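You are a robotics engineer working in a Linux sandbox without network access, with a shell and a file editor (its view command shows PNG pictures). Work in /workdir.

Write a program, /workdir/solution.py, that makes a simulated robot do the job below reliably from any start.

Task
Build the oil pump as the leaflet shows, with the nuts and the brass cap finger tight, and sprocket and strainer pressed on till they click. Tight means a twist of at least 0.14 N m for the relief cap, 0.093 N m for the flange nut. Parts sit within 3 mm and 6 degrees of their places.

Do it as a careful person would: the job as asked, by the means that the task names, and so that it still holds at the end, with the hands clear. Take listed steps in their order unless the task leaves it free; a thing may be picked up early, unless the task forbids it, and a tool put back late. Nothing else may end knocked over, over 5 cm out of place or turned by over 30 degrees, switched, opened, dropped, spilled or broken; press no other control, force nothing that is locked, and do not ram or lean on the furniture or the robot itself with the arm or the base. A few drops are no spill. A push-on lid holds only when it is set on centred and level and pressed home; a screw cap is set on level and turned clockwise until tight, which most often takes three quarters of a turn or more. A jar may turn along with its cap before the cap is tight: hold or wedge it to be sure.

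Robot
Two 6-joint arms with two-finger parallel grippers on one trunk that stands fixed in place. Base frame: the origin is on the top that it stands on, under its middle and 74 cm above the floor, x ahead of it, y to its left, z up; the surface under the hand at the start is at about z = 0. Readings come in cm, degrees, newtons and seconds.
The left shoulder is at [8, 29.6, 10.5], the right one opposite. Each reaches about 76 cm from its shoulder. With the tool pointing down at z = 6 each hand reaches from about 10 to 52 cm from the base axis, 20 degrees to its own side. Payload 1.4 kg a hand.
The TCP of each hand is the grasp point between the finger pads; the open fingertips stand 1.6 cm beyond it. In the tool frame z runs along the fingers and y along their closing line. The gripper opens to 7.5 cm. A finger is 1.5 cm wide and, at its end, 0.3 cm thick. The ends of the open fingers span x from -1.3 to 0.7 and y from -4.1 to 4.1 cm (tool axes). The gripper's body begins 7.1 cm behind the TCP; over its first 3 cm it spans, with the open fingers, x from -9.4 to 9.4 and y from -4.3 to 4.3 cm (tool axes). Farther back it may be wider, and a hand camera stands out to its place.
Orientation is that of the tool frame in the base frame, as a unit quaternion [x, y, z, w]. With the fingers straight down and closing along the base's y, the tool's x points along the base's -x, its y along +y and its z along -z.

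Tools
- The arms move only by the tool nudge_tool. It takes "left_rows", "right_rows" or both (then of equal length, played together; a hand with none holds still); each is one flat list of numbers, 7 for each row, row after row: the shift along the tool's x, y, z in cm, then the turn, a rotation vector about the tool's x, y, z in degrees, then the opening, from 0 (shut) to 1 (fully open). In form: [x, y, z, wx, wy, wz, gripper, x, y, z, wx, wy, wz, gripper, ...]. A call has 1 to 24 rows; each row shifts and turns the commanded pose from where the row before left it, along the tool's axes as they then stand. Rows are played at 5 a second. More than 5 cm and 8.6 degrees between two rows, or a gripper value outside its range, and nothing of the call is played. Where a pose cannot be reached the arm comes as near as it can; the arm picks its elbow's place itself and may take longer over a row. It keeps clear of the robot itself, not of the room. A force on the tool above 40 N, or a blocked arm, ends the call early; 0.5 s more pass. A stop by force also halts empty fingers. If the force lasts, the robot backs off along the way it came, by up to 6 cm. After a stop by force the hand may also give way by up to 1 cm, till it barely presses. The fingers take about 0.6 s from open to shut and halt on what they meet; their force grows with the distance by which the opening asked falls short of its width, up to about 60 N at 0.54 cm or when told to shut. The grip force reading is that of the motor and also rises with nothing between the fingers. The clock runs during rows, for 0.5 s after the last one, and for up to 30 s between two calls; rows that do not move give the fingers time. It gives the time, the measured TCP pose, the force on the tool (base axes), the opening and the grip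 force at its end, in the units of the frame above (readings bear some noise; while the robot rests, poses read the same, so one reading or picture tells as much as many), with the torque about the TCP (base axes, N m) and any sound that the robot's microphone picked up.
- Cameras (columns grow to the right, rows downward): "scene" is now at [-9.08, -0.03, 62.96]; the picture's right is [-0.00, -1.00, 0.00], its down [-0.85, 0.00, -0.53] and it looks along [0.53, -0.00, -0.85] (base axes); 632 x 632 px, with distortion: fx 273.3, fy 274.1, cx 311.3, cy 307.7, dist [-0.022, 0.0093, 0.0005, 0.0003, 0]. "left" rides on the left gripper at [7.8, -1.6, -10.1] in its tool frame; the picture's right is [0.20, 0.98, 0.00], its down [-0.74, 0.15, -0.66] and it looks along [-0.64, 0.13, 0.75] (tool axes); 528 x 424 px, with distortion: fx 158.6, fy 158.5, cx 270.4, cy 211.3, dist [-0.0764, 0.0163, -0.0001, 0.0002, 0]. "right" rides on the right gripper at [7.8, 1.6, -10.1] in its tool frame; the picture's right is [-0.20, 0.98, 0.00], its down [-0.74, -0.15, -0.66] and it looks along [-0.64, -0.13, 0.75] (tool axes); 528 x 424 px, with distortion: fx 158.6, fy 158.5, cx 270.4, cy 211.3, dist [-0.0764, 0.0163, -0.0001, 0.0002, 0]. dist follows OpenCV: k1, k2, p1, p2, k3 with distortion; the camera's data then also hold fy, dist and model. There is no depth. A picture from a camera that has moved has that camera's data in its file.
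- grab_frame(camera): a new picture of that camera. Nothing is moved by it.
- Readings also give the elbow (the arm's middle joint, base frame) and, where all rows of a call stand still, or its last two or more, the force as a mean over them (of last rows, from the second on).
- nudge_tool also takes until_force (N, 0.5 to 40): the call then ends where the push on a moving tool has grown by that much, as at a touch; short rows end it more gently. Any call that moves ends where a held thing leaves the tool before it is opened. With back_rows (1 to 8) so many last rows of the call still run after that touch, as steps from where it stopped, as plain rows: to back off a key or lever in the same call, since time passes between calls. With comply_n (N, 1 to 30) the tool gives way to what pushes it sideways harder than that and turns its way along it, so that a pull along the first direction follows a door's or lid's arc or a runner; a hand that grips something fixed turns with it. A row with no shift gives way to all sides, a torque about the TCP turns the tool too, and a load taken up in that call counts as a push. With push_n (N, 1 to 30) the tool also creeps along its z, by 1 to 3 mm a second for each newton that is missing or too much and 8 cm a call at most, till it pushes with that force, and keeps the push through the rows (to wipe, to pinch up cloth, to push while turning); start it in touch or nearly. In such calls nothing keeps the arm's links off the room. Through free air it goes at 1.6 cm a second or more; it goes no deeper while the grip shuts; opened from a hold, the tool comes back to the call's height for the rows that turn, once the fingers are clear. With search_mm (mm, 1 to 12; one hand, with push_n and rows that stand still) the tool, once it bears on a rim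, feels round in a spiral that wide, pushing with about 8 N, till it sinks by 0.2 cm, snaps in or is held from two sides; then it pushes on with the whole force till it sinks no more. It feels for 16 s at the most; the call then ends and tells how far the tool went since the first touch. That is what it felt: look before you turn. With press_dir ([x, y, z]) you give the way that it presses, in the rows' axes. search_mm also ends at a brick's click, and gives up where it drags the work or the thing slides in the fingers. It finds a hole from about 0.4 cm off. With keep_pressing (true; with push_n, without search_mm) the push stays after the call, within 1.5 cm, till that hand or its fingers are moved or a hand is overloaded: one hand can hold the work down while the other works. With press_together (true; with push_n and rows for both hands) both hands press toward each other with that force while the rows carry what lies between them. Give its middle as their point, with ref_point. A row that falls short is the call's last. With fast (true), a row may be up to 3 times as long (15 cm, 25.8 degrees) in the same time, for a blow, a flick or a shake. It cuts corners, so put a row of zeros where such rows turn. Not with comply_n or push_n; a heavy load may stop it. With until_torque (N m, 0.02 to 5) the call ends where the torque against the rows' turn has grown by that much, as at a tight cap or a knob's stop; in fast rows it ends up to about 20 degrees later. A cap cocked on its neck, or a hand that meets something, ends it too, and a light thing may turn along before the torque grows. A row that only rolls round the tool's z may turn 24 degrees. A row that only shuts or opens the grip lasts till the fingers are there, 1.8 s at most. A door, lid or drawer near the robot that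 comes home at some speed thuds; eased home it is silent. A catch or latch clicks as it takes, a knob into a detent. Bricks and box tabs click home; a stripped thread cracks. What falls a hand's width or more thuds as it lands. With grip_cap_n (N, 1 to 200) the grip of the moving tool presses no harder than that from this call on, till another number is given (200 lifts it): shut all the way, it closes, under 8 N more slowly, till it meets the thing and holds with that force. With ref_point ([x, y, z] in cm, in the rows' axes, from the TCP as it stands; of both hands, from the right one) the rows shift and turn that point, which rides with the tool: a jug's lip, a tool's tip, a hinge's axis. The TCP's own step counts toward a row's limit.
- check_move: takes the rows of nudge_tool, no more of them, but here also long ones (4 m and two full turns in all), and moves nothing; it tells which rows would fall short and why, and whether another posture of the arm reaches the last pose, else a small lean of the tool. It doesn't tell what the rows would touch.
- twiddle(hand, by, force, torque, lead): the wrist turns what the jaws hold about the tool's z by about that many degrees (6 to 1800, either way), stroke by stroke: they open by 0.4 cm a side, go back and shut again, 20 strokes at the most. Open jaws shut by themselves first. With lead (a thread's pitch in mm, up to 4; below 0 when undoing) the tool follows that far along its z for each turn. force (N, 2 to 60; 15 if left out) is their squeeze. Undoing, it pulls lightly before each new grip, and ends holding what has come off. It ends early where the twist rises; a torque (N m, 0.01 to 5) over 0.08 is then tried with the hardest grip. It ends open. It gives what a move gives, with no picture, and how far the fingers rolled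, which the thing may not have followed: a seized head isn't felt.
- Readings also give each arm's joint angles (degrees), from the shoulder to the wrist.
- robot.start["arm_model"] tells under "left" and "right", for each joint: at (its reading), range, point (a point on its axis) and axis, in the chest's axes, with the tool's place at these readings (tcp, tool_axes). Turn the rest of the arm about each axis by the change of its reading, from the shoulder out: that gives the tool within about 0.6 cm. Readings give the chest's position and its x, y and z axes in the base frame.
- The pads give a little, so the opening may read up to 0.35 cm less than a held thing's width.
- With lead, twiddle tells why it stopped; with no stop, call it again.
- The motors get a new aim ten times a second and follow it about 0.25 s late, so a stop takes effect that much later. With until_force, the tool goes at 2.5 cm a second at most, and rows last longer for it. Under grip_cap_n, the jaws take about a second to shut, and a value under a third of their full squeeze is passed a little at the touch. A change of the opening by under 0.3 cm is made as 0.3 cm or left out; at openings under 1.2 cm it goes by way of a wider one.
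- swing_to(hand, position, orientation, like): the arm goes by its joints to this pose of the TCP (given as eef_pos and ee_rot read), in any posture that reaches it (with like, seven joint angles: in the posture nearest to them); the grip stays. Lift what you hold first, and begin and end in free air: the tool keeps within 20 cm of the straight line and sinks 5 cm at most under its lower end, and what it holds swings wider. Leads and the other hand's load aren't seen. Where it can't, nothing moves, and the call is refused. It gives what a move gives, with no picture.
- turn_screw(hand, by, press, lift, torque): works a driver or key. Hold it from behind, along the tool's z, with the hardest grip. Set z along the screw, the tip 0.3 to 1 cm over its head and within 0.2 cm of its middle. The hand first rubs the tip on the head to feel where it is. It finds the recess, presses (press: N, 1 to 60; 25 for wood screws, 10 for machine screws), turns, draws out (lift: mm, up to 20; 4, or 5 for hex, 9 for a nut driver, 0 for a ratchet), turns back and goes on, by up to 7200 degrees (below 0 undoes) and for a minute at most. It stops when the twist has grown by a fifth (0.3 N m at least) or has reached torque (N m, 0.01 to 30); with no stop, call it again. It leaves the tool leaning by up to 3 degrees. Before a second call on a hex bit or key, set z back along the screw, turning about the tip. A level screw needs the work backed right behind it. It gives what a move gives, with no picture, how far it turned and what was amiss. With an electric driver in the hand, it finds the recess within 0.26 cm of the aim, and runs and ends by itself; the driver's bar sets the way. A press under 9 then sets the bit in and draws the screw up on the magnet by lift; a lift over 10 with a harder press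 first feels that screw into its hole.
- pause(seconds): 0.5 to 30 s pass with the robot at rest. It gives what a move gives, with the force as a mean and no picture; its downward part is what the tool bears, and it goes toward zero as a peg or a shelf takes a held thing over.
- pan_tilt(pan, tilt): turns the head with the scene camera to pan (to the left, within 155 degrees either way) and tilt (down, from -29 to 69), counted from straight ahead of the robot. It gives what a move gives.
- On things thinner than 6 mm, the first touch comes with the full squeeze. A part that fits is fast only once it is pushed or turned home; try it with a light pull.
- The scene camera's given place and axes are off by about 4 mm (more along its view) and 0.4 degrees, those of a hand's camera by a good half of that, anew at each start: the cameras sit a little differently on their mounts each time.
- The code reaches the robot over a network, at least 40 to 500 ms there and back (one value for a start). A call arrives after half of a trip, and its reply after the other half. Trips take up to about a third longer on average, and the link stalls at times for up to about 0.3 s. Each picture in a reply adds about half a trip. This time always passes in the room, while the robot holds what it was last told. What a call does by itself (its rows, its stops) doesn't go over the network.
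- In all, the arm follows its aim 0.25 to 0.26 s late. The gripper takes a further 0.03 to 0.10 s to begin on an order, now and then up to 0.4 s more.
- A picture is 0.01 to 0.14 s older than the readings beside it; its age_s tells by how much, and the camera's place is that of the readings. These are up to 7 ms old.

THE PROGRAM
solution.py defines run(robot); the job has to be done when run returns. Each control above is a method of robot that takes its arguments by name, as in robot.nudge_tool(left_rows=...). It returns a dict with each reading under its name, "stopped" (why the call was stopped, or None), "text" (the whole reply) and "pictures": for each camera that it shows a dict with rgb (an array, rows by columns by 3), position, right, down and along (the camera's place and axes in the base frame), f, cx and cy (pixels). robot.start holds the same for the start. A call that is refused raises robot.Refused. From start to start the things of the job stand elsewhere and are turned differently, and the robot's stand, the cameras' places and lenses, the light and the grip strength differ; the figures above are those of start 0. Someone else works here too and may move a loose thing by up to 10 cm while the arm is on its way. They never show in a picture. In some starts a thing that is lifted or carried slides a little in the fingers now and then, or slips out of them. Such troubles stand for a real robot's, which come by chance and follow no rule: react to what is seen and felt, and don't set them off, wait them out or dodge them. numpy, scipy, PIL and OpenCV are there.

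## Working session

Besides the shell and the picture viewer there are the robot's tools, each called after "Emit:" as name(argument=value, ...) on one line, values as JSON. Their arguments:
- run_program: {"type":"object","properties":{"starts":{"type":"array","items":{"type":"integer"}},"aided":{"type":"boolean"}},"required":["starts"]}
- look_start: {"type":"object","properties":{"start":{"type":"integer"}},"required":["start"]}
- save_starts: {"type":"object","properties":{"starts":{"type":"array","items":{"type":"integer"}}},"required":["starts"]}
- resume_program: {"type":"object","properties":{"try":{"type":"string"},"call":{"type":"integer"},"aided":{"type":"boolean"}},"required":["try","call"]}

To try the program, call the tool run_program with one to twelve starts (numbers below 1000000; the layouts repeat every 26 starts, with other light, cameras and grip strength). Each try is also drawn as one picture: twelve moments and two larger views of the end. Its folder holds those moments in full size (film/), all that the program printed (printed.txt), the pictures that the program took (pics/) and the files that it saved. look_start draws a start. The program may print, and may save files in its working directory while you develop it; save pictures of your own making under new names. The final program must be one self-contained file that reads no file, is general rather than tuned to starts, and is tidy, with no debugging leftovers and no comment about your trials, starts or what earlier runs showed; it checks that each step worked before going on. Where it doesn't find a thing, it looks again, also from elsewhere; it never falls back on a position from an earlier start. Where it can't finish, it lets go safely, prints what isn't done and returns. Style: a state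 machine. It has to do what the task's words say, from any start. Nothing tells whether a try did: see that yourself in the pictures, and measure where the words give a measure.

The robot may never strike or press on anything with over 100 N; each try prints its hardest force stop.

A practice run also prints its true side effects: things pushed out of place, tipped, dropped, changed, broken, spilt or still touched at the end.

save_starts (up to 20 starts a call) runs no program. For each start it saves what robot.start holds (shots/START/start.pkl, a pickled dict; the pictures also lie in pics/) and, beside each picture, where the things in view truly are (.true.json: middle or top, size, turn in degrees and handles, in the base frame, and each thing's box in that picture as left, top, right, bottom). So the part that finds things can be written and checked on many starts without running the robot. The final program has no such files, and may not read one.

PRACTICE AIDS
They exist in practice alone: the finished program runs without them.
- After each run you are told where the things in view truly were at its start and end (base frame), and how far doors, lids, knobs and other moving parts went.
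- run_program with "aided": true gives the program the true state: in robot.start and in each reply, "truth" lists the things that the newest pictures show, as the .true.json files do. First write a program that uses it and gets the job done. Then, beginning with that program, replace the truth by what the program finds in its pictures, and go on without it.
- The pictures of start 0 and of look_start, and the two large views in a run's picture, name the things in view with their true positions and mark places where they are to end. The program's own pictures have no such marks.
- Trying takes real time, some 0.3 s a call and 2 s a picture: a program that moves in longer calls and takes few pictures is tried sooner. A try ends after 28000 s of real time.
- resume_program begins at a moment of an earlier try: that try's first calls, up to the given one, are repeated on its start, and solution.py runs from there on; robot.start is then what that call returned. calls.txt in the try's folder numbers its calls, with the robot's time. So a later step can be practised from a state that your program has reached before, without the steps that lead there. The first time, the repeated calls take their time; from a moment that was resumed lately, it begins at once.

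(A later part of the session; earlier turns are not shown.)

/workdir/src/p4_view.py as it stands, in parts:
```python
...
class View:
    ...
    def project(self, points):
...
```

```bash
cd /workdir && cat dev/rec.py dev/xb.py dev/x4.py dev/x5.py dev/d5.py dev/d6.py
```

```text
import pickle as _pickle, time as _time, traceback as _tb
np.set_printoptions(suppress=True, linewidth=200)
class Recorder:
    def __init__(s, robot):
        s.r = robot; s.start = robot.start; s.Refused = robot.Refused; s.log = []; s.keep('start', {}, robot.start)
        s.truth = robot.start.get('truth')
        globals()['REC'] = s
    def keep(s, name, kw, o):
        pics = {c: {k: v for k, v in p.items() if k != 'rgb'} for c, p in (o.get('pictures') or {}).items()}
        for c in pics: pics[c]['png'] = cv2.imencode('.png', o['pictures'][c]['rgb'])[1]
        s.log.append((name, kw, {k: v for k, v in o.items() if k != 'pictures'}, pics))
        if 'truth' in o: s.truth = o['truth']
        return o
    def __getattr__(s, name):
        return lambda **kw: s.keep(name, kw, getattr(s.r, name)(**kw))
    def save(s): _pickle.dump(s.log, open('log.pkl', 'wb'))
KINDS = {k.name: k for k in (LONG, SHORT, LID, FLANGE_NUT, RELIEF_PISTON, RELIEF_SPRING, RELIEF_CAP, DRIVE, FILTER)}
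def true_pose(t):
    S = KINDS[t['name']].solid if t['name'] in KINDS else LEAFLET
    return shift(t['centre']) @ turn_z(t['yaw']) @ turn_x(t['tilt']) @ shift(-(S.least+S.most)/2)
_TR = open('trace.txt', 'w')
def P(*a): print(*[np.round(x, 2).tolist() if isinstance(x, (np.ndarray, float)) else x for x in a], flush=True, file=_TR)
class X:
    def __init__(s, robot):
        s.robot = robot; s.rd = dict(robot.start)
        s.arms = [Arm(robot, s.rd, h) for h in ('left', 'right')]; s.bench = Bench(s.arms); s.L, s.R = s.arms
    def scene(s, pan=0, tilt=54):
        s.robot.pan_tilt(pan=pan, tilt=tilt); return View(s.robot.grab_frame(camera='scene')['pictures']['scene'])
    def park(s, arm): s.bench.travel(arm, [0, -35, 100, 50, 90, 0])
    def prepare(s):
        for arm in s.arms:
            az = arm.joints[0]*arm.side
            arm.follow([joints_for(arm.side, shift(6, -30*arm.side, 13) @ turn_z(az) @ shift(17, 0, 0) @ turn_y(5) @ POINTING_DOWN)])
            arm.find_camera(); arm.follow([[az*arm.side, -35, 100, 70, 90, 0], [0, -35, 100, 50, 90, 0]])
        s.B = find_body(s.scene()).pose; s.body = Thing(BODY, s.B)
        s.bench.things += [s.body, Thing(LARGE_RACK, s.B @ shift(-26.06, 4.06, 0)), Thing(SMALL_RACK, s.B @ shift(26, 4.3, 0))]
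        for t in s.robot.truth:
            if t['name'] in KINDS: s.bench.things.append(Thing(KINDS[t['name']].solid, true_pose(t), KINDS[t['name']]))
            if t['name'] == 'leaflet': s.bench.things.append(Thing(LEAFLET, true_pose(t)))
        s.loose = [t for t in s.bench.things if t.kind]
        for arm in s.arms[::-1]:
            arm.opening = 7.5
            for aside, d in ((0, 24), (-45, 19), (45, 19)):
                for _, T in viewpoints(s.bench, s.body.middle, d, [arm], aside):
                    s.bench.travel(arm, T); s.look(arm); break
            P(arm.name, arm.errors)
    def look(s, arm):
        v = arm.look(); oth = s.bench.shapes(s.body)
        if arm.load: oth.append((arm.load.solid, arm.pose @ arm.load.pose))
        T = arm.pose; ok = length(v.eye-s.B[:3, 3]) < 30 and arm.take_bearings(v, s.B, oth)
        P('   look', ok, difference(T, arm.pose)); return v
    def thing(s, kind): return [t for t in s.loose if t.kind is kind][0]
    def truth(s, kind, near=None):
        ts = [t for t in s.robot.truth if t['name'] == kind.name]
        if not ts: return None
        t = min(ts, key=lambda t: length(np.subtract(t['centre'], s.B[:3, 3] if near is None else near))); return t['centre'], t['yaw'], t['tilt']
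    def pick(s, thing, g):
        arm = g.arm; arm.opening = g.opening; views = []
        for other in s.arms:
            if other is not arm and length(other.aim-[0, -35, 100, 50, 90, 0]) > 1: s.park(other)
        base = thing.pose; S = thing.solid; per = thing.kind.period
        for k, d in enumerate((STAND_OFF, 1.2)):
            T = backed_off(base @ g.tool, d)
            if k == 0: s.bench.travel(arm, T)
            else: arm.move(T, pace=1.5)
            views.append(arm.look()); pv = shift(thing.middle); oth = s.bench.shapes(thing)
            if k == 0: f = best_fit(S, [thing.pose], views[0], (.7, .7, .05, .01, .01, 3 if per else .01), pv, oth)
            else: f = fit(S, thing.pose, views, (.5, .5, .15, .3, .3, 3 if per else .01), pv, oth, reaches=(3, 2, 1.5, 1.5))
            P('   see', thing.kind.name, f.support, difference(thing.pose, f.pose)); thing.pose = base = f.pose
        T = base @ g.tool; arm.move(T, pace=1); arm.settle(T, .07, 3); P('   miss', difference(T, arm.pose))
        arm.set_opening(0, grip_cap_n=thing.kind.squeeze)
        H = inverse(arm.pose) @ thing.pose; H0 = inverse(g.tool); c = apply(g.tool, (0, 0, .8))
        d = apply(H, c)-apply(H0, c); d[1] = 0; thing.pose = shift(d) @ H0
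        P('   grip', arm.width, g.width, s.rd[arm.name+'_gripper_force'], d)
        s.bench.things.remove(thing); s.loose.remove(thing); arm.load = thing
        arm.move(shift(0, 0, 2) @ arm.goal, pace=1)
    def inhand(s, arm, v):
        t = arm.load; T = arm.pose; pv = T @ shift(0, 0, .8)
        f = fit(t.solid, T @ t.pose, [v], (.1, .03, .07, .3, 1, 1 if t.kind.period else .3), pv, s.bench.shapes(), reaches=(3, 2, 1.5, 1.5))
        d = inverse(pv) @ f.pose @ inverse(T @ t.pose) @ pv; t.pose = inverse(T) @ f.pose
        P('   inhand', f.support, f.count, d[:3, 3], turn_of(d), np.sqrt(np.diag(f.doubt)))
    def bring(s, kind, x, y, z, entry, yaws=range(0, 360, 15), arms=None):
        thing = s.thing(kind); seats = s.B @ shift(x, y, z) @ turn_z(np.array(yaws, float)); t0 = _time.time()
        g = choose_grasp(s.bench, thing, seats, entry-z+.8, arms or s.arms); arm = g.arm
        P(kind.name, arm.name, 'lean', float(180-tilt_of(g.tool)), g.tool[:3, 3], g.opening, g.merit, arm.joints_at(thing.pose @ g.tool), arm.joints_at(g.target @ g.tool), _time.time()-t0)
        s.pick(thing, g)
        s.bench.travel(arm, shift(0, 0, entry-z+.8) @ g.target @ inverse(thing.pose))
        s.inhand(arm, s.look(arm))
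        return arm, thing, g
    def where(s, arm, seat):
        return difference(seat, arm.pose @ arm.load.pose)
    def release(s, arm, g, pose=None):
        t = arm.load; t.pose = arm.pose @ t.pose if pose is None else pose; arm.load = None; s.bench.things.append(t)
        arm.follow([arm.joints]); arm.set_opening(g.width+.7); arm.move(backed_off(arm.goal), pace=1)
    def F(s, arm): return np.r_[s.rd[arm.name+'_contact_force'], s.rd[arm.name+'_ft_torque']]
def run(robot):
    robot = Recorder(robot)
    try: go(X(robot))
    finally: robot.save()
def lower(x, arm, thing, seat, top, step=.3, loud=True):
    T = lambda h: shift(0, 0, h) @ seat @ inverse(thing.pose)
    arm.move(T(top+.3)); arm.settle(T(top+.3), point=thing.pose[:3, 3]); x.look(arm); arm.settle(T(top+.3), point=thing.pose[:3, 3])
    P('  aligned', x.where(arm, seat), x.truth(thing.kind))
    for i in range(20):
        w = x.where(arm, seat); lag = arm.pose[2, 3]-arm.goal[2, 3]
        if lag > .9: break
        arm.move(shift(*(-w[:2]*.5*(lag < .45 and w[2] > top-.1)), -step) @ arm.goal)
        if loud: P('  ', x.where(arm, seat), difference(arm.goal, arm.pose)[:3], x.F(arm))
    x.inhand(arm, x.look(arm)); P(x.where(arm, seat), x.truth(thing.kind))

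def first3(x):
    arm, t, g = x.bring(LONG, *SHAFTS[0], 1.2, BODY_TOP)
    lower(x, arm, t, g.target, 2.2, .8, False); x.release(arm, g)
    y = bearing((inverse(x.B) @ t.pose)[:3, 0]); P('yaw', y)
    arm, t, g = x.bring(SHORT, *SHAFTS[1], 1.2, BODY_TOP, np.arange(0, 360, 36)+18-y)
    lower(x, arm, t, g.target, 2.2, .8, False); x.release(arm, g)
    arm, t, g = x.bring(LID, 0, 0, BODY_TOP, 8.7, [0])
    lower(x, arm, t, g.target, 8.7-BODY_TOP, .8, False); x.release(arm, g); x.look(arm); P(x.truth(LID))
def dump(x):
    d = dict(B=x.B, arms=[{k: v for k, v in vars(a).items() if k not in ('robot', 'readings', 'load')} for a in x.arms], things=[([k for k, v in globals().items() if v is t.solid][0], t.pose, t.kind and t.kind.name, t in x.loose) for t in x.bench.things])
    _pickle.dump(d, open('state.pkl', 'wb')); P('dumped at call', len(x.robot.log)-1)
def restore(x, run):
    d = _pickle.load(open(f'/workdir/runs/{run}/state.pkl', 'rb')); x.B = d['B']; x.bench.things = []; x.loose = []
    for a, v in zip(x.arms, d['arms']): vars(a).update(v)
    for s, p, k, l in d['things']:
        t = Thing(globals()[s], p, k and KINDS[k]); x.bench.things.append(t)
        if l: x.loose.append(t)
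        if s == 'BODY': x.body = t
def span(x, arm, c, T, opening, ign=()):
    a = np.arange(-200, 201, 5.); TT = shift(c) @ turn_z(a) @ shift(-c) @ T; q = arm.joints_at(TT); ok = ease(q) > 3
    ok[ok] = x.bench.clearance(arm, q[ok], opening, ignore=ign) > 0.0
    lo = hi = 40
    while ok[lo-1]: lo -= 1
    while ok[hi+1]: hi += 1
    return a[lo], a[hi]

def which(x):
    for s in range(26):
        if _pickle.load(open(f'/workdir/shots/{s}/start.pkl', 'rb'))['left_eef_pos'] == x.rd['left_eef_pos']: return s
def extra(x): return [l for l in x.rd['text'].split('\n') if not l.startswith(('t:', 'left_', 'right_', 'chest', 'head', 'left joints', 'right joints'))]
def screw(x, arm, t, g, seat, z, pitch, n=16, sq=20):
    H = inverse(t.pose); c = seat[:3, 3]
    lo, hi = span(x, arm, c, seat @ H, g.width*1.16+.8); A = min(180, (hi-lo)//60*60); P('span', lo, hi); a0 = (lo+hi+A)/2
    T = lambda a, z: shift(0, 0, z) @ seat @ turn_z(a) @ H
    def arc(a, b, z, z2, step, **kw):
        k = int(abs(b-a)/step)+2
        try: arm.move(*T(np.linspace(a, b, k), np.linspace(z, z2, k))[1:], **kw)
        except Setback as e: P(str(e)); return True
    a = 0
    for k in range(n):
        t0 = _time.time(); b = a0-A if k else a0-A
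        st = arc(a, b, z-.3, z-.35, 15 if k % 2 else 22, fast=True, until_torque=.15); w = x.where(arm, seat); P(k, w, difference(arm.goal, arm.pose), x.F(arm), arm.width, x.rd['t'], extra(x))
        if st: break
        z -= pitch*(a-b)/360
        arm.opening = g.width*1.16+.8; arm.move(T(b, z+.1), T(b, z+.1)); a = a0; arc(b, a, z+.1, z+.1, 22, fast=True); P('    back', x.where(arm, seat))
        arm.set_opening(0, grip_cap_n=sq)
        if k % 3 == 0: x.look(arm); P(x.truth(t.kind), _time.time()-t0)
    a = x.where(arm, seat)[5]; arm.set_opening(0, grip_cap_n=60); arc(a, a+3, z, z, 8); arc(a+3, a+15, z, z, 8); a += 15
    for i in range(22):
        arc(a, a-2, z-.1, z-.1, 8); a -= 2; x.rd.update(x.robot.pause(seconds=.5)); P(a, x.where(arm, seat), x.F(arm)[5], arm.width, extra(x))
        if i % 3 == 0: arm.look(); P(x.truth(t.kind))
def view_at(x, p, d=22, aside=0):
    arm, T = next(viewpoints(x.bench, np.asarray(p, float), d, x.arms, aside))
    for o in x.arms:
        if o is not arm and not o.is_parked: x.park(o)
    arm.opening = 7.5; x.bench.travel(arm, T); return arm, x.look(arm)
def lying(x, kind, tilt):
    t = x.thing(kind); arm, v = view_at(x, t.middle*(1, 1, 0)); pv = shift(t.middle)
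    f = best_fit(t.solid, [pv @ turn_z(a) @ turn_y(tilt) @ shift(0, 0, -t.solid.height/2) for a in range(0, 360, 30)], v, [.6, .6, .15, 1, 1, 10], pv)
    t.pose = f.pose; P('lying', f.support)
def keepview(v): return (v.rgb, v.pose, v.usable, v.focal, v.centre, v.lens)
def press(x, arm, t, seat, forces):
    for F in forces:
        try: arm.bear_down(t.pose[:3, 3], F)
        except Setback as e: P(str(e))
        arm.look(); P(F, x.where(arm, seat), x.F(arm), extra(x), x.truth(t.kind))
        if 'snap' in x.rd['text']: break
def go(x):
    s = which(x); x.prepare()
    arm, t, g = x.bring(RELIEF_PISTON, *VALVE, 2.7, VALVE_TOP)
    lower(x, arm, t, g.target, VALVE_TOP-2.7, .5); press(x, arm, t, g.target, (2, 3, 4, 5, 6, 8, 10)); x.release(arm, g); x.look(arm); tr = x.truth(RELIEF_PISTON); P(tr)
    z = tr[0][2]-2.1 if tr else 2.7; t.pose = x.B @ shift(*VALVE, z)
    if z > 4.5: return
    arm, t, g = x.bring(RELIEF_SPRING, *VALVE, z+2, z+4.2)
    lower(x, arm, t, g.target, 2.2, .5); press(x, arm, t, g.target, (2, 3, 4)); x.release(arm, g); x.look(arm); P(x.truth(RELIEF_SPRING)); dump(x)
    arm, t, g = x.bring(RELIEF_CAP, *VALVE, BODY_TOP, 7.5)
    lower(x, arm, t, g.target, 2.7, .5); press(x, arm, t, g.target, (2, 4, 6, 8)); arm.follow([arm.joints])
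    screw(x, arm, t, g, g.target, x.where(arm, g.target)[2], .1); x.release(arm, g); x.look(arm); P(x.truth(RELIEF_CAP))
def go(x):
    s = which(x); x.prepare(); rng = np.random.default_rng(int(abs(x.B[0, 3])*1000)); out = []; done = []
    def shot(p):
        try: arm, v = view_at(x, np.r_[p[:2]+rng.normal(size=2)*2, 0])
        except (StopIteration, Setback) as e: P('no view', p, str(e)); return
        out.append((keepview(v), arm.name, p, x.robot.truth)); done.append(p)
    for t in sorted(x.loose, key=lambda t: -t.middle[1]):
        if all(length(t.middle-p) > 8 for p in done): shot(t.middle)
    try:
        for k in rng.permutation(8)[:4]:
            kind = list(KINDS.values())[k]; t = x.thing(kind)
            if tilt_of(t.pose) > 5 or kind is RELIEF_PISTON and 0: continue
            g = choose_grasp(x.bench, t, (shift(0, 0, 6) @ t.pose)[None], 1, x.arms)
            if not g: continue
            try:
                p0 = t.middle; x.pick(t, g); arm = g.arm
                arm.move(shift(0, 0, 4.5) @ arm.goal); arm.opening = 7.5; arm.load = None
                arm.follow([arm.aim+(rng.choice((-5, 5)), 0, 0, 0, 0, 0)], 1.5); x.robot.pause(seconds=3); P(extra(x))
                x.park(arm); x.scene(); tr = x.truth(kind, p0); P('DROP', kind.name, p0, tr, tr and length(np.subtract(tr[0], p0)))
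                if tr: shot(np.array(tr[0]))
            except Setback as e: P(str(e)); g.arm.load = None
    finally:
        _pickle.dump((x.B, [t.pose for t in x.bench.things if t.solid is LEAFLET], out), open('insp.pkl', 'wb'))
import sys,time; sys.path.insert(0,'/workdir')
import os; os.environ['OMP_NUM_THREADS']=os.environ['OPENBLAS_NUM_THREADS']='1'
from lib import *
cv2.setNumThreads(1)
KINDS = {k.name: k for k in (LONG, SHORT, LID, FLANGE_NUT, RELIEF_PISTON, RELIEF_SPRING, RELIEF_CAP, DRIVE, FILTER)}
def one(d):
    B,l,O=insp(d);res=[]
    for i,(v,a,p,tr) in enumerate(O):
        if abs(length(v.eye-p)-21.5)>5: continue
        sh=[(BODY,B),(LARGE_RACK,B@shift(-26.06,4.06,0)),(SMALL_RACK,B@shift(26,4.3,0))]+[(LEAFLET,x) for x in l]
        for k,(S,T) in enumerate(sh):
            if length(apply(T,S.middle)-v.eye)<28+S.radius:
                f=best_fit(S,[T],v,[.5,.5,.1,.3,.3,.5],tries=1000)
                if f.support>.4: sh[k]=(S,f.pose)
        sh+=[(POLE,np.eye(4))]+[(ARM_FOOT,shift(6,y,0)) for y in (-30,30)]
        DBG.clear();t0=time.time();parts,puz=find_parts(v,sh,KINDS.values());dt=time.time()-t0
        res.append((d,i,[(t.kind.name,t.pose,t.support) for t in parts],puz,list(DBG),dt))
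    return res
if __name__=='__main__':
    from multiprocessing import Pool
    R=sum(Pool(2).map(one,sorted(glob.glob('runs/018_start*')),1),[]);pickle.dump(R,open('tmp/det.pkl','wb'))
import sys; sys.path.insert(0,'/workdir')
from lib import *
KINDS = {k.name: k for k in (LONG, SHORT, LID, FLANGE_NUT, RELIEF_PISTON, RELIEF_SPRING, RELIEF_CAP, DRIVE, FILTER)}
R=pickle.load(open('tmp/det.pkl','rb'));C={};good={};ims=[]
def show(v,c,items,txt,dbg):
    u=v.project(c);im=draw(v,items or [(NUT,shift(0,0,-999))],190,box=(*(u-32),*(u+32)));cv2.putText(im,txt,(2,12),0,.4,(255,255,0));ims.append(im)
    js=[j for j,e in enumerate(dbg) if isinstance(e,np.ndarray) and length(e-c)<4];out=[]
    if js:
        for e in dbg[min(js,key=lambda j:length(dbg[j]-c))+1:]:
            if isinstance(e,np.ndarray): break
            out.append((e[0].split()[0 if 'gear' in e[0] else 1][:4],)+e[1:])
    print(txt,*sorted(out,key=lambda e:-e[3]*e[2]**.5)[:3])
for d,i,parts,puz,dbg,dt in R:
    if d not in C: C={d:insp(d)}
    v,a,p,tr=C[d][2][i];hit=set()
    for n,T,s in parts:
        S=KINDS[n].solid;c=apply(T,S.middle);m=[j for j,t in enumerate(tr) if t['name']==n and length(c-t['centre'])<2]
        hit|=set(m);tl=float(tilt_of(T))
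        if m and abs(tr[m[0]]['tilt']-tl)<12: good.setdefault(n,[]).append(s)
        else: show(v,c,[(S,T)],f"{d[-2:]}/{i} {'TILT' if m else 'FALSE'} {n.split()[1][:4]} {tl:.0f} {s:.2f}",dbg)
    for j,t in enumerate(tr):
        c=np.array(t['centre'])
        if t['name'] in KINDS and j not in hit and length(c-p)<6: show(v,c,[],f"{d[-2:]}/{i} MISS {t['name'].split()[1][:4]} {t['tilt']}",dbg)
for n,s in good.items(): print(n,len(s),np.percentile(s,(0,20,50,100)).round(2))
print(len(R),np.mean([r[-1] for r in R]),len(ims));save('tmp/a.png',grid(ims[:40],8))
```

```bash
cd /workdir && cat lib.py tools.py dev/x2.py dev/x3.py; ls runs | tail -30; ls shots/0 shots/0/pics; cat shots/0/pics/*scene.true.json | head -c 3000
```

```text
import glob
from tools import *
for f in sorted(glob.glob('/workdir/src/p[0-9]*.py')):
    exec(compile(open(f).read(),f,'exec'))
def draw(view,items,scale=3,margin=12,others=(),box=None,g=.7):
    px=[]
    for i,(s,T) in enumerate(items):
        o=Outline(view,s,T,[it for j,it in enumerate(items) if j!=i]+list(others)); px.append(o.place(T)[1])
    allp=np.vstack(px)
    H,W=view.rgb.shape[:2]
    if box is None:
        if len(allp)==0: allp=np.array([[0,0],[W,H]])
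        lo=np.maximum(allp.min(0)-margin,0).astype(int);hi=np.minimum(allp.max(0)+margin,[W,H]).astype(int)
    else: lo,hi=np.maximum(np.array(box[:2]),0).astype(int),np.minimum(np.array(box[2:]),[W,H]).astype(int)
    if scale>20: scale=scale/max(hi-lo)
    im=cv2.resize(gam(view.rgb[lo[1]:hi[1],lo[0]:hi[0]],g),None,fx=scale,fy=scale,interpolation=cv2.INTER_CUBIC)
    cols=[(255,0,0),(0,255,255),(255,255,0),(255,0,255),(0,255,0)]
    for i,p in enumerate(px):
        for u in (p-lo+.5)*scale-.5: cv2.circle(im,(int(round(u[0]*8)),int(round(u[1]*8))),6,cols[i%5],-1,cv2.LINE_AA,3)
    return im if H==632 else im[::-1,::-1].copy()
from scipy.spatial import cKDTree
def bundle(build,P,free,obs,rounds=(3,2,2,1.5,1.5),verbose=True):
    """obs: list of dict(view,pose,doubt,pivot,expected,others,key)"""
    P=dict(P)
    for reach in rounds:
        M={}
        for key in {k for o in obs for k in o.get('keys',[None])}:
            bb=(lambda p: build(p,key)) if key is not None else build
            S=bb(P);D=[]
            for k in free:
                S2=bb({**P,k:P[k]+.02})
                d,i=cKDTree(np.c_[S2.points,S2.along*2,S2.faces[0]*.2]).query(np.c_[S.points,S.along*2,S.faces[0]*.2])
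                e=S2.points[i]-S.points;e-=S2.along[i]*np.sum(e*S2.along[i],1)[:,None];e/=.02
                e[np.linalg.norm(e,axis=1)>2]=0;D.append(e)
            M[key]=S,np.stack(D,-1)
        H=np.eye(len(free))*100;g=np.zeros(len(free));sup=[]
        for o in obs:
            vs=o.get('views') or [o['view']];SD=[M[k] for k in o.get('keys',[None]*len(vs))]
            f=fit([x[0] for x in SD],o['pose'],vs,o['doubt'],o.get('pivot'),o.get('others',()),reaches=(reach+1,reach),expected=o['expected']);o['pose']=f.pose;o['support']=f.support;sup.append(f.support)
            ols=[(Outline(v,S,f.pose,o.get('others',())),D) for v,(S,D) in zip(vs,SD)];ols=[x for x in ols if len(x[0].index)>4]
            if not ols: continue
            pts,gain,way,w,DD=(np.concatenate(c) for c in zip(*[ol.measure(f.pose,reach)+(D[ol.index],) for ol,D in ols]))
            w=w/(1+(way/(.4*reach))**2)**2
            pv=o.get('pivot'); pv=shift(o['expected'][:3,3]) if pv is None else pv
            gl=gain@pv[:3,:3];A=np.c_[gl,np.radians(np.cross(apply(inverse(pv),pts),gl))];B=np.einsum('ni,nik->nk',gain@f.pose[:3,:3],DD)
            K=np.diag(1/np.square(o['doubt']));st=inverse(pv)@f.pose@inverse(o['expected'])@pv;st=np.r_[st[:3,3],turn_of(st)]
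            Haa=A.T@(A*w[:,None])+K;Hab=A.T@(B*w[:,None])
            H+=B.T@(B*w[:,None])-Hab.T@np.linalg.solve(Haa,Hab);g+=B.T@(w*way)-Hab.T@np.linalg.solve(Haa,A.T@(w*way)-K@st)
        st=np.linalg.solve(H,g)
        for k,s in zip(free,st): P[k]=round(float(P[k]+np.clip(s,-.2,.2)),3)
        if verbose: print(reach,np.mean(sup).round(3),np.abs(st).max().round(3),end=' | ')
    print()
    return P
def toolpose(o,h):
    T=shift(o[h+'_eef_pos']);T[:3,:3]=Rot.from_quat(o[h+'_ee_rot']).as_matrix();return T
def mount0(h):
    sg=1 if h=='right' else -1
    T=shift(7.8,1.6*sg,-10.1);r=unit([-.203*sg,.979,0]);a=unit([-.643,-.1333*sg,.7543]);T[:3,:3]=Rot.from_matrix(np.c_[r,np.cross(a,r),a]).as_matrix();return T
def calib_mount(h,V):
    vs=[];ss=[]
    for k,c,o in V:
        v=View(c);v.pose=mount0(h);v.usable[268:]=0;vs.append(v);ss.append(fingers(round(o[h+'_grip_width'],1)))
    f=fit(ss,np.eye(4),vs,[.17,.17,.17,.12,.12,.12],shift(v.eye),reaches=(6,5,3,2,1.5,1.5))
    return inverse(f.pose)@mount0(h)
def mask_own(v,M,w):
    keep=v.pose;v.pose=M;v.usable[258:]=0
    for sg in (-1,1):
        for k in range(3):
            P=[(x,sg*(w/2+y),z) for z,b,f,i,o in FINGER[k:k+2] for x in (b,f) for y in (i,o)]
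            if k==0: P+=[(.7,sg*(w/2+y),-6.5) for y in (.3,2.5)]
            cv2.fillConvexPoly(v.usable,cv2.convexHull(np.round(v.project(np.array(P))).astype(np.int32)),0)
    v.usable=cv2.erode(v.usable,np.ones((3,3),np.uint8));v.pose=keep
def handview(k,c,o,M):
    v=View(c);v.pose=toolpose(o,k)@M[k];mask_own(v,M[k],o[k+'_grip_width']);return v
def survey_run(s): return ('008' if s<12 else '009' if s<24 else '010')+f'_start{s}'
def all_truth(run):
    out=[]
    for n,kw,o,P in pickle.load(open(f'runs/{run}/log.pkl','rb')):
        for t in o.get('truth',[]):
            if not any(u['name']==t['name'] and length(np.subtract(u['centre'],t['centre']))<1 for u in out): out.append(t)
    return out
def closeups(run):
    out={}
    for n,rgb,pose,us,f,c,l,T in pickle.load(open(f'runs/{run}/close.pkl','rb')):
        v=View(dict(rgb=rgb,f=f[0],fy=f[1],cx=c[0]+.5,cy=c[1]+.5,dist=l,position=pose[:3,3],right=pose[:3,0],down=pose[:3,1],along=pose[:3,2]));v.usable=us
        out.setdefault(n,(T,[]))[1].append(v)
    return out
def lookat(v,p,rad,n=250,g=.7):
    a=unit(p-v.eye);r=unit(np.cross(a,UP));d=np.cross(a,r);u=np.linspace(-rad,rad,n)
    return gam(np.clip(v.sample(v.project(p+u[None,:,None]*r+u[:,None,None]*d),v.rgb,cv2.INTER_CUBIC),0,255),g)
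def mkview(t):
    rgb,pose,us,f,c,l=t
    v=View(dict(rgb=rgb,f=f[0],fy=f[1],cx=c[0]+.5,cy=c[1]+.5,dist=l,position=pose[:3,3],right=pose[:3,0],down=pose[:3,1],along=pose[:3,2]));v.usable=us.copy();return v
def insp(d):
    B,l,o=pickle.load(open(d+'/insp.pkl','rb'));return B,l,[(mkview(v),a,p,t) for v,a,p,t in o]
import numpy as np, cv2, json, pickle, glob
def loadpic(f):
    c=json.load(open(f[:-4]+'.json')); c['rgb']=cv2.imread(f)[:,:,::-1].copy()
    for k in ('position','right','down','along','dist'): c[k]=np.array(c[k],float)
    return c
def proj(c,P):
    R=np.array([c['right'],c['down'],c['along']]); X=(P-c['position'])@R.T
    z=np.maximum(X[...,2],1e-3);x=X[...,0]/z;y=X[...,1]/z;r2=x*x+y*y;k1,k2,p1,p2,k3=c['dist']
    g=1+k1*r2+k2*r2*r2
    return np.stack([c['f']*(x*g+2*p1*x*y+p2*(r2+2*x*x))+c['cx'],c['fy']*(y*g+p1*(r2+2*y*y)+2*p2*x*y)+c['cy']],-1)
def rect(c,o,u,v,w,h,res):
    a,b=np.meshgrid((np.arange(int(w/res))+.5)*res-w/2,(np.arange(int(h/res))+.5)*res-h/2)
    P=np.array(o)+a[...,None]*np.array(u)+b[...,None]*np.array(v)
    m=proj(c,P).astype(np.float32)
    return cv2.remap(c['rgb'],m[...,0],m[...,1],cv2.INTER_CUBIC)
def grid(ims,n):
    H=max(i.shape[0] for i in ims);W=max(i.shape[1] for i in ims)
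    ims=[np.pad(i,((0,H-i.shape[0]),(0,W-i.shape[1]),(0,0))) for i in ims]
    while len(ims)%n: ims.append(np.zeros_like(ims[0]))
    return np.vstack([np.hstack(ims[i:i+n]) for i in range(0,len(ims),n)])
def save(f,im): cv2.imwrite(f,np.ascontiguousarray(im[:,:,::-1]))
from scipy.spatial.transform import Rotation as Rot
np.set_printoptions(suppress=True,linewidth=200)
def views(run):
    L=pickle.load(open(f'runs/{run}/log.pkl','rb'));out=[]
    for n,kw,o,P in L:
        if 'left_eef_pos' in o: last=o
        for k,c in P.items():
            if 'png' in c: c['rgb']=cv2.imdecode(c.pop('png'),1)
            out.append((k,c,last))
    return out
def gam(im,g=.7): return (255*(im/255)**g).astype(np.uint8)
def press(x, arm, t, seat, forces):
    for F in forces:
        d = arm.pose[:3, :3].T @ -UP
        x.rd.update(x.robot.nudge_tool(**{arm.name+'_rows': [0, 0, 0, 0, 0, 0, arm.opening/7.5]*8}, push_n=F, press_dir=d.tolist()))
        P(F, x.where(arm, seat), x.F(arm), x.rd['t'], extra(x)); x.look(arm); P(x.truth(t.kind))
def go(x):
    s = which(x); x.prepare(); dump(x)
    if s == 5:
        first3(x); z0 = BODY_TOP+.8
        arm, t, g = x.bring(FLANGE_NUT, *STUDS[2], STUD_TOP-.3, STUD_TOP); seat = shift(0, 0, z0-STUD_TOP+.3) @ g.target
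        lower(x, arm, t, seat, STUD_TOP-z0, .5, False)
        screw(x, arm, t, g, seat, .75, .125); x.release(arm, g); x.look(arm); P(x.truth(FLANGE_NUT))
    if s == 8:
        arm, t, g = x.bring(RELIEF_PISTON, *VALVE, 2.6, VALVE_TOP)
        lower(x, arm, t, g.target, VALVE_TOP-2.6, .5); x.release(arm, g); x.look(arm); tr = x.truth(RELIEF_PISTON); P(tr)
        z = tr[0][2]-2.1 if tr else 2; t.pose = x.B @ shift(*VALVE, z)
        arm, t, g = x.bring(RELIEF_SPRING, *VALVE, 4.6, 6.8)
        lower(x, arm, t, g.target, 2.2, .4); x.release(arm, g); x.look(arm); P(x.truth(RELIEF_SPRING)); dump(x)
        arm, t, g = x.bring(RELIEF_CAP, *VALVE, BODY_TOP, 7.5)
        lower(x, arm, t, g.target, 2.7, .4)
        screw(x, arm, t, g, g.target, x.where(arm, g.target)[2], .1); x.release(arm, g); x.look(arm); P(x.truth(RELIEF_CAP))
    if s == 12:
        first3(x)
        arm, t, g = x.bring(DRIVE, *SHAFTS[0], 7.1, 8.6)
        lower(x, arm, t, g.target, 1.5, .3); press(x, arm, t, g.target, (8, 12, 16, 20, 25, 30))
def go(x):
    x.prepare(); rng = np.random.default_rng(0); out = []
    for arm in x.arms:
        arm.opening = 7.5
        for kind in KINDS.values():
            t = x.thing(kind)
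            if min(x.arms, key=lambda a: abs(length(t.middle-arm_root(a.side))-42)) is not arm: continue
            N = 60000; rad = length(t.solid.most-t.solid.least)/2
            az = rng.uniform(0, 360, N); el = rng.uniform(0, 75, N); d = rng.uniform(3.5, 9, N)+rad*.9
            eye = t.middle+d[:, None]*np.c_[np.cos(np.radians(el))*np.cos(np.radians(az)), np.cos(np.radians(el))*np.sin(np.radians(az)), np.sin(np.radians(el))]
            T = shift(eye) @ turn_z(az+180+rng.uniform(-25, 25, N)) @ turn_y(-rng.uniform(5, 65, N)) @ POINTING_DOWN @ shift(-arm.mount[:3, 3])
            p = apply(inverse(T @ arm.mount), t.middle); ok = (p[:, 2] > 0) & (np.abs(p[:, 0]) < .6*p[:, 2]) & (p[:, 1] > -.7*p[:, 2]) & (p[:, 1]+rad < .25*p[:, 2])
            q = arm.joints_at(T); ok &= ease(q) > 5; i = np.flatnonzero(ok)[:5000]; i = i[x.bench.clearance(arm, q[i], 7.5) > .8]
            chosen = []; sc = -d[i]
            for k in range(7):
                j = i[sc.argmax()]; chosen.append(j); sc = sc-6*np.exp(-np.sum((unit(eye[i]-t.middle)-unit(eye[j]-t.middle))**2, 1)/.4)
            for j in sorted(chosen, key=lambda j: q[j, 5]):
                try: x.bench.travel(arm, q[j])
                except Setback as e: P(str(e)); continue
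                v = arm.look(); out.append((kind.name, v.rgb, v.pose, v.usable, v.focal, v.centre, v.lens, t.pose))
        x.park(arm)
    _pickle.dump(out, open('close.pkl', 'wb'))
011_start20
011_start5
011_start6
011_start8
011_start9
012_start5
013_start5
014_start12
014_start5
014_start8
015_start12
015_start5
015_start8
016_start10
016_start12
016_start5
016_start8
017_start10
017_start12
017_start8
018_start10
018_start26
018_start29
018_start30
018_start35
018_start39
018_start44
018_start47
018_start50
018_start51
shots/0:
pics
start.pkl

shots/0/pics:
000_left.json
000_left.png
000_left.true.json
000_right.json
000_right.png
000_right.true.json
000_scene.json
000_scene.png
000_scene.true.json
{"time_s": 0.0, "things": [{"name": "long shaft gear", "centre": [14.6, 24.0, 3.7], "size": [3.8, 3.6, 7.4], "yaw": -78.0, "tilt": 0, "foot_top_z": [0.0, 7.4], "box": [199, 348, 218, 367]}, {"name": "short shaft gear", "centre": [13.3, 7.3, 2.4], "size": [3.8, 3.6, 4.8], "yaw": -135.0, "tilt": 0, "foot_top_z": [0.0, 4.8], "box": [271, 354, 288, 373]}, {"name": "pump cover", "centre": [37.5, 17.2, 1.1], "size": [10.5, 9.2, 2.2], "yaw": 117.0, "tilt": 0, "foot_top_z": [0.0, 2.2], "box": [231, 274, 268, 302]}, {"name": "relief piston", "centre": [69.6, -10.8, 2.1], "size": [1.4, 1.4, 4.2], "yaw": -21.0, "tilt": 0, "foot_top_z": [0.0, 4.2], "box": [340, 199, 345, 211]}, {"name": "relief spring", "centre": [55.5, 1.4, 1.3], "size": [1.2, 1.2, 2.6], "yaw": 81.0, "tilt": 0, "foot_top_z": [0.0, 2.6], "box": [305, 232, 309, 240]}, {"name": "flange nut", "centre": [58.2, -31.9, 0.6], "size": [1.7, 1.7, 1.1], "yaw": -19.0, "tilt": 0, "foot_top_z": [0.0, 1.1]}, {"name": "flange nut", "centre": [51.7, 4.5, 0.6], "size": [1.7, 1.7, 1.1], "yaw": -164.0, "tilt": 0, "foot_top_z": [0.0, 1.1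], "box": [294, 244, 300, 249]}, {"name": "flange nut", "centre": [30.1, -27.9, 0.6], "size": [1.7, 1.7, 1.1], "yaw": 170.0, "tilt": 0, "foot_top_z": [0.0, 1.1], "box": [412, 302, 418, 309]}, {"name": "relief cap", "centre": [39.0, -36.0, 1.5], "size": [3.0, 2.6, 2.9], "yaw": 34.0, "tilt": 0, "foot_top_z": [0.0, 2.9], "box": [431, 270, 445, 284]}, {"name": "drive sprocket", "centre": [23.9, -20.0, 0.7], "size": [5.4, 5.4, 1.4], "yaw": -66.0, "tilt": 0, "foot_top_z": [0.0, 1.4], "box": [379, 317, 400, 336]}, {"name": "oil strainer", "centre": [30.6, -14.5, 1.6], "size": [4.8, 4.8, 7.4], "yaw": -6.0, "tilt": 76, "foot_top_z": [-2.1, 5.4], "box": [350, 294, 377, 315]}, {"name": "leaflet", "centre": [61.4, 18.6, 13.3], "size": [42.0, 19.3, 26.5], "yaw": -45.0, "tilt": 0, "foot_top_z": [0.0, 26.5], "box": [162, 110, 320, 278]}]}
```

View /workdir/start0/pics/000_scene.png

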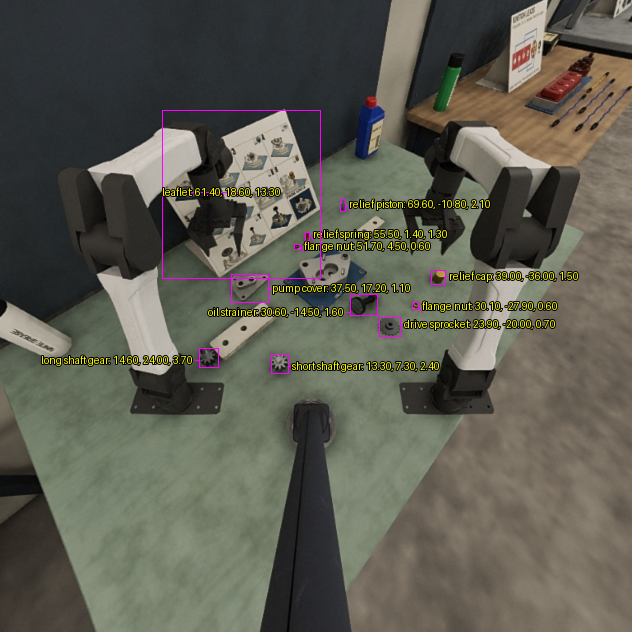

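```bash
cd /workdir && python3 - <<'E'
import re
s=open('dev/d6.py').read()
s=s.replace("u=v.project(c);im=","u=np.clip(v.project(c),33,(494,390));im=")
open('dev/d6.py','w').write(s)
E
python3 dev/d6.py
```

```text
10/0 FALSE shaf 91 0.61 ('long', 90, 0.95, 0.61, 229) ('shor', 49, 0.94, 0.45, 288) ('shor', 180, 0.99, 0.33, 208)
10/0 FALSE pist 92 0.41 ('pist', 90, 0.96, 0.41, 91) ('pist', 0, 0.89, 0.32, 99) ('pist', 90, 1.0, 0.25, 107)
10/4 FALSE shaf 0 0.81 ('shor', 0, 0.96, 0.81, 264) ('shor', 0, 0.95, 0.81, 264) ('long', 0, 0.9, 0.82, 284)
10/4 MISS shaf 0 ('shor', 0, 0.96, 0.81, 264) ('shor', 0, 0.95, 0.81, 264) ('long', 0, 0.9, 0.82, 284)
10/6 TILT spri 88 0.93 ('spri', 90, 1.0, 0.93, 89) ('spri', 0, 0.99, 0.81, 116) ('spri', 90, 1.0, 0.77, 116)
10/7 FALSE pist 93 0.51 ('pist', 90, 1.0, 0.51, 130) ('pist', 0, 0.91, 0.51, 125) ('pist', 90, 0.8, 0.51, 131)
10/7 MISS pist 0 ('pist', 90, 1.0, 0.51, 130) ('pist', 0, 0.91, 0.51, 125) ('pist', 90, 0.8, 0.51, 131)
10/10 FALSE shaf 0 0.72 ('shor', 0, 0.9, 0.72, 284) ('shor', 0, 0.89, 0.72, 284) ('shor', 180, 0.92, 0.68, 210)
26/0 MISS shaf 0
26/1 FALSE stra 74 0.41 ('stra', 76, 0.83, 0.41, 182) ('stra', 76, 0.82, 0.39, 185) ('stra', 88, 0.79, 0.39, 198)
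26/1 FALSE pist 91 0.41 ('pist', 90, 0.95, 0.41, 131) ('pist', 90, 1.0, 0.38, 139) ('pist', 0, 0.94, 0.36, 127)
26/1 MISS cove 0 ('stra', 76, 0.83, 0.41, 182) ('stra', 76, 0.82, 0.39, 185) ('stra', 88, 0.79, 0.39, 198)
26/3 FALSE pist 90 0.56 ('pist', 90, 0.91, 0.56, 85) ('pist', 90, 0.82, 0.39, 143) ('stra', 88, 0.79, 0.36, 166)
26/3 TILT spri 89 0.88 ('spri', 90, 1.0, 0.88, 89) ('spri', 0, 0.99, 0.77, 116) ('spri', 90, 1.0, 0.73, 116)
26/10 FALSE pist 90 0.58 ('pist', 90, 1.0, 0.58, 79) ('long', 90, 0.91, 0.35, 237) ('pist', 90, 0.98, 0.32, 149)
29/2 TILT shaf 180 0.70 ('shor', 180, 0.84, 0.7, 107) ('shor', 180, 0.8, 0.44, 115) ('shor', 133, 0.97, 0.38, 173)
29/2 MISS cove 0 ('cove', 180, 0.93, 0.32, 204) ('cove', 0, 0.98, 0.31, 295) ('cove', 180, 0.95, 0.3, 198)
29/7 MISS nut 0
29/9 FALSE shaf 1 0.73 ('shor', 0, 0.85, 0.74, 251) ('shor', 0, 0.86, 0.73, 251) ('shor', 180, 0.86, 0.71, 195)
29/9 MISS shaf 0 ('shor', 0, 0.85, 0.74, 251) ('shor', 0, 0.86, 0.73, 251) ('shor', 180, 0.86, 0.71, 195)
29/11 TILT shaf 180 0.74 ('shor', 180, 1.0, 0.74, 206) ('shor', 180, 0.99, 0.74, 205) ('shor', 0, 0.99, 0.74, 277)
30/0 FALSE shaf 0 0.70 ('shor', 0, 0.96, 0.7, 170) ('shor', 0, 0.95, 0.7, 170) ('shor', 180, 0.95, 0.64, 139)
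30/2 TILT spro 180 0.60 ('spro', 180, 1.0, 0.6, 158) ('spro', 180, 1.0, 0.6, 158) ('spro', 0, 0.99, 0.59, 310)
30/2 FALSE shaf 0 0.50 ('shor', 0, 0.94, 0.5, 122) ('shor', 133, 0.94, 0.48, 134) ('long', 109, 0.95, 0.47, 123)
30/3 FALSE pist 90 0.64 ('pist', 90, 0.94, 0.64, 25) ('pist', 90, 1.0, 0.36, 100)
30/5 TILT cap 90 0.50 ('cap', 90, 1.0, 0.5, 53) ('cap', 0, 0.82, 0.51, 83) ('cap', 180, 0.76, 0.48, 113)
30/8 TILT spri 88 0.91 ('spri', 90, 1.0, 0.91, 89) ('spri', 0, 0.96, 0.84, 116) ('spri', 90, 1.0, 0.78, 116)
35/0 FALSE spro 180 0.45 ('spro', 180, 0.94, 0.45, 153) ('spro', 180, 0.97, 0.41, 154) ('shor', 90, 0.93, 0.38, 210)
35/6 FALSE shaf 0 0.74 ('shor', 0, 0.99, 0.74, 265) ('long', 0, 0.96, 0.75, 297) ('shor', 0, 1.0, 0.73, 256)
35/8 TILT spri 92 0.84 ('spri', 90, 1.0, 0.84, 89) ('spri', 0, 0.99, 0.81, 116) ('spri', 90, 1.0, 0.76, 116)
35/11 FALSE shaf 0 0.76 ('shor', 0, 0.9, 0.76, 273) ('shor', 0, 0.89, 0.76, 273) ('shor', 180, 0.92, 0.71, 219)
35/11 TILT shaf 132 0.44 ('shor', 133, 0.99, 0.44, 215) ('shor', 133, 0.99, 0.4, 220) ('long', 109, 0.98, 0.39, 226)
35/12 MISS cove 0
39/0 FALSE shaf 107 0.44
39/3 FALSE cove 180 0.48 ('cove', 180, 0.79, 0.48, 197) ('stra', 88, 0.98, 0.33, 245) ('stra', 76, 0.94, 0.29, 252)
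39/3 TILT shaf 180 0.77 ('shor', 180, 0.99, 0.77, 112) ('shor', 180, 0.97, 0.77, 125) ('shor', 0, 0.96, 0.77, 136)
39/5 MISS nut 0
39/6 TILT spri 90 0.93 ('spri', 90, 1.0, 0.93, 89) ('spri', 90, 1.0, 0.8, 116) ('spri', 0, 0.99, 0.78, 116)
39/6 MISS pist 0
39/10 MISS nut 0
39/11 FALSE shaf 0 0.73 ('shor', 0, 1.0, 0.73, 252) ('shor', 0, 0.99, 0.73, 259) ('shor', 180, 1.0, 0.72, 189)
39/13 MISS cove 0
44/2 FALSE pist 90 0.50 ('pist', 90, 0.93, 0.5, 46) ('pist', 0, 0.93, 0.44, 52) ('pist', 90, 1.0, 0.39, 55)
44/2 MISS cove 0 ('stra', 76, 0.99, 0.37, 193) ('cove', 0, 0.99, 0.36, 404) ('cove', 0, 0.97, 0.36, 404)
44/4 FALSE shaf 134 0.50 ('shor', 133, 0.72, 0.5, 67) ('shor', 49, 0.72, 0.37, 100) ('pist', 90, 1.0, 0.25, 140)
44/4 TILT spri 90 0.84 ('spri', 90, 0.98, 0.84, 89) ('spri', 0, 1.0, 0.8, 116) ('spri', 90, 0.98, 0.7, 116)
44/4 MISS pist 0
44/7 TILT spri 92 0.79 ('spri', 0, 1.0, 0.79, 116) ('spri', 90, 0.99, 0.79, 89) ('spri', 90, 0.99, 0.74, 116)
44/10 TILT spri 91 0.93 ('spri', 90, 1.0, 0.93, 89) ('spri', 90, 1.0, 0.82, 116) ('spri', 0, 0.99, 0.82, 116)
47/6 FALSE spri 88 0.78 ('spri', 90, 0.95, 0.78, 89) ('spri', 0, 1.0, 0.72, 116) ('spri', 90, 0.95, 0.64, 116)
47/8 TILT nut 180 0.61 ('nut', 180, 0.96, 0.61, 95) ('nut', 180, 0.96, 0.61, 95) ('nut', 0, 0.96, 0.6, 123)
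47/10 FALSE spri 90 0.86 ('spri', 90, 0.97, 0.86, 89) ('spri', 0, 1.0, 0.7, 116) ('spri', 90, 0.97, 0.69, 116)
47/13 FALSE pist 88 0.40 ('pist', 90, 1.0, 0.4, 166) ('pist', 90, 1.0, 0.37, 182)
50/0 FALSE pist 89 0.47 ('pist', 90, 1.0, 0.47, 82) ('pist', 90, 0.93, 0.45, 69)
50/5 FALSE pist 91 0.58 ('pist', 90, 0.97, 0.58, 52) ('pist', 90, 1.0, 0.22, 46)
50/5 MISS pist 0
50/13 TILT shaf 49 0.40 ('shor', 49, 0.93, 0.4, 318) ('long', 90, 0.93, 0.37, 239) ('shor', 0, 1.0, 0.35, 260)
51/1 FALSE pist 0 0.43 ('pist', 0, 1.0, 0.43, 70) ('pist', 90, 0.98, 0.38, 77) ('pist', 90, 0.95, 0.23, 108)
51/5 MISS cove 0 ('cove', 0, 1.0, 0.33, 376) ('cove', 180, 0.99, 0.33, 316) ('cove', 0, 0.98, 0.33, 348)
51/6 FALSE stra 70 0.46 ('stra', 76, 0.98, 0.46, 167) ('stra', 88, 0.95, 0.36, 274) ('long', 90, 0.97, 0.29, 227)
51/6 MISS stra 84 ('stra', 76, 0.98, 0.46, 167) ('stra', 88, 0.95, 0.36, 274) ('long', 90, 0.97, 0.29, 227)
51/8 FALSE pist 90 0.48 ('pist', 90, 0.96, 0.48, 157) ('pist', 90, 1.0, 0.42, 154)
51/8 FALSE pist 91 0.47 ('pist', 90, 0.92, 0.47, 155) ('pist', 90, 1.0, 0.39, 160)
51/8 FALSE pist 91 0.41 ('pist', 90, 1.0, 0.41, 158) ('pist', 90, 0.98, 0.4, 172)
oil strainer 18 [0.48 0.76 0.79 0.95]
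short shaft gear 21 [0.56 0.7  0.76 0.82]
drive sprocket 26 [0.43 0.54 0.63 0.81]
pump cover 15 [0.62 0.73 0.78 0.87]
relief spring 18 [0.7  0.75 0.78 0.85]
flange nut 80 [0.52 0.63 0.71 0.81]
relief cap 25 [0.58 0.66 0.74 0.84]
relief piston 19 [0.4  0.45 0.55 0.69]
long shaft gear 13 [0.62 0.7  0.76 0.88]
128 3.178255621343851 64
```

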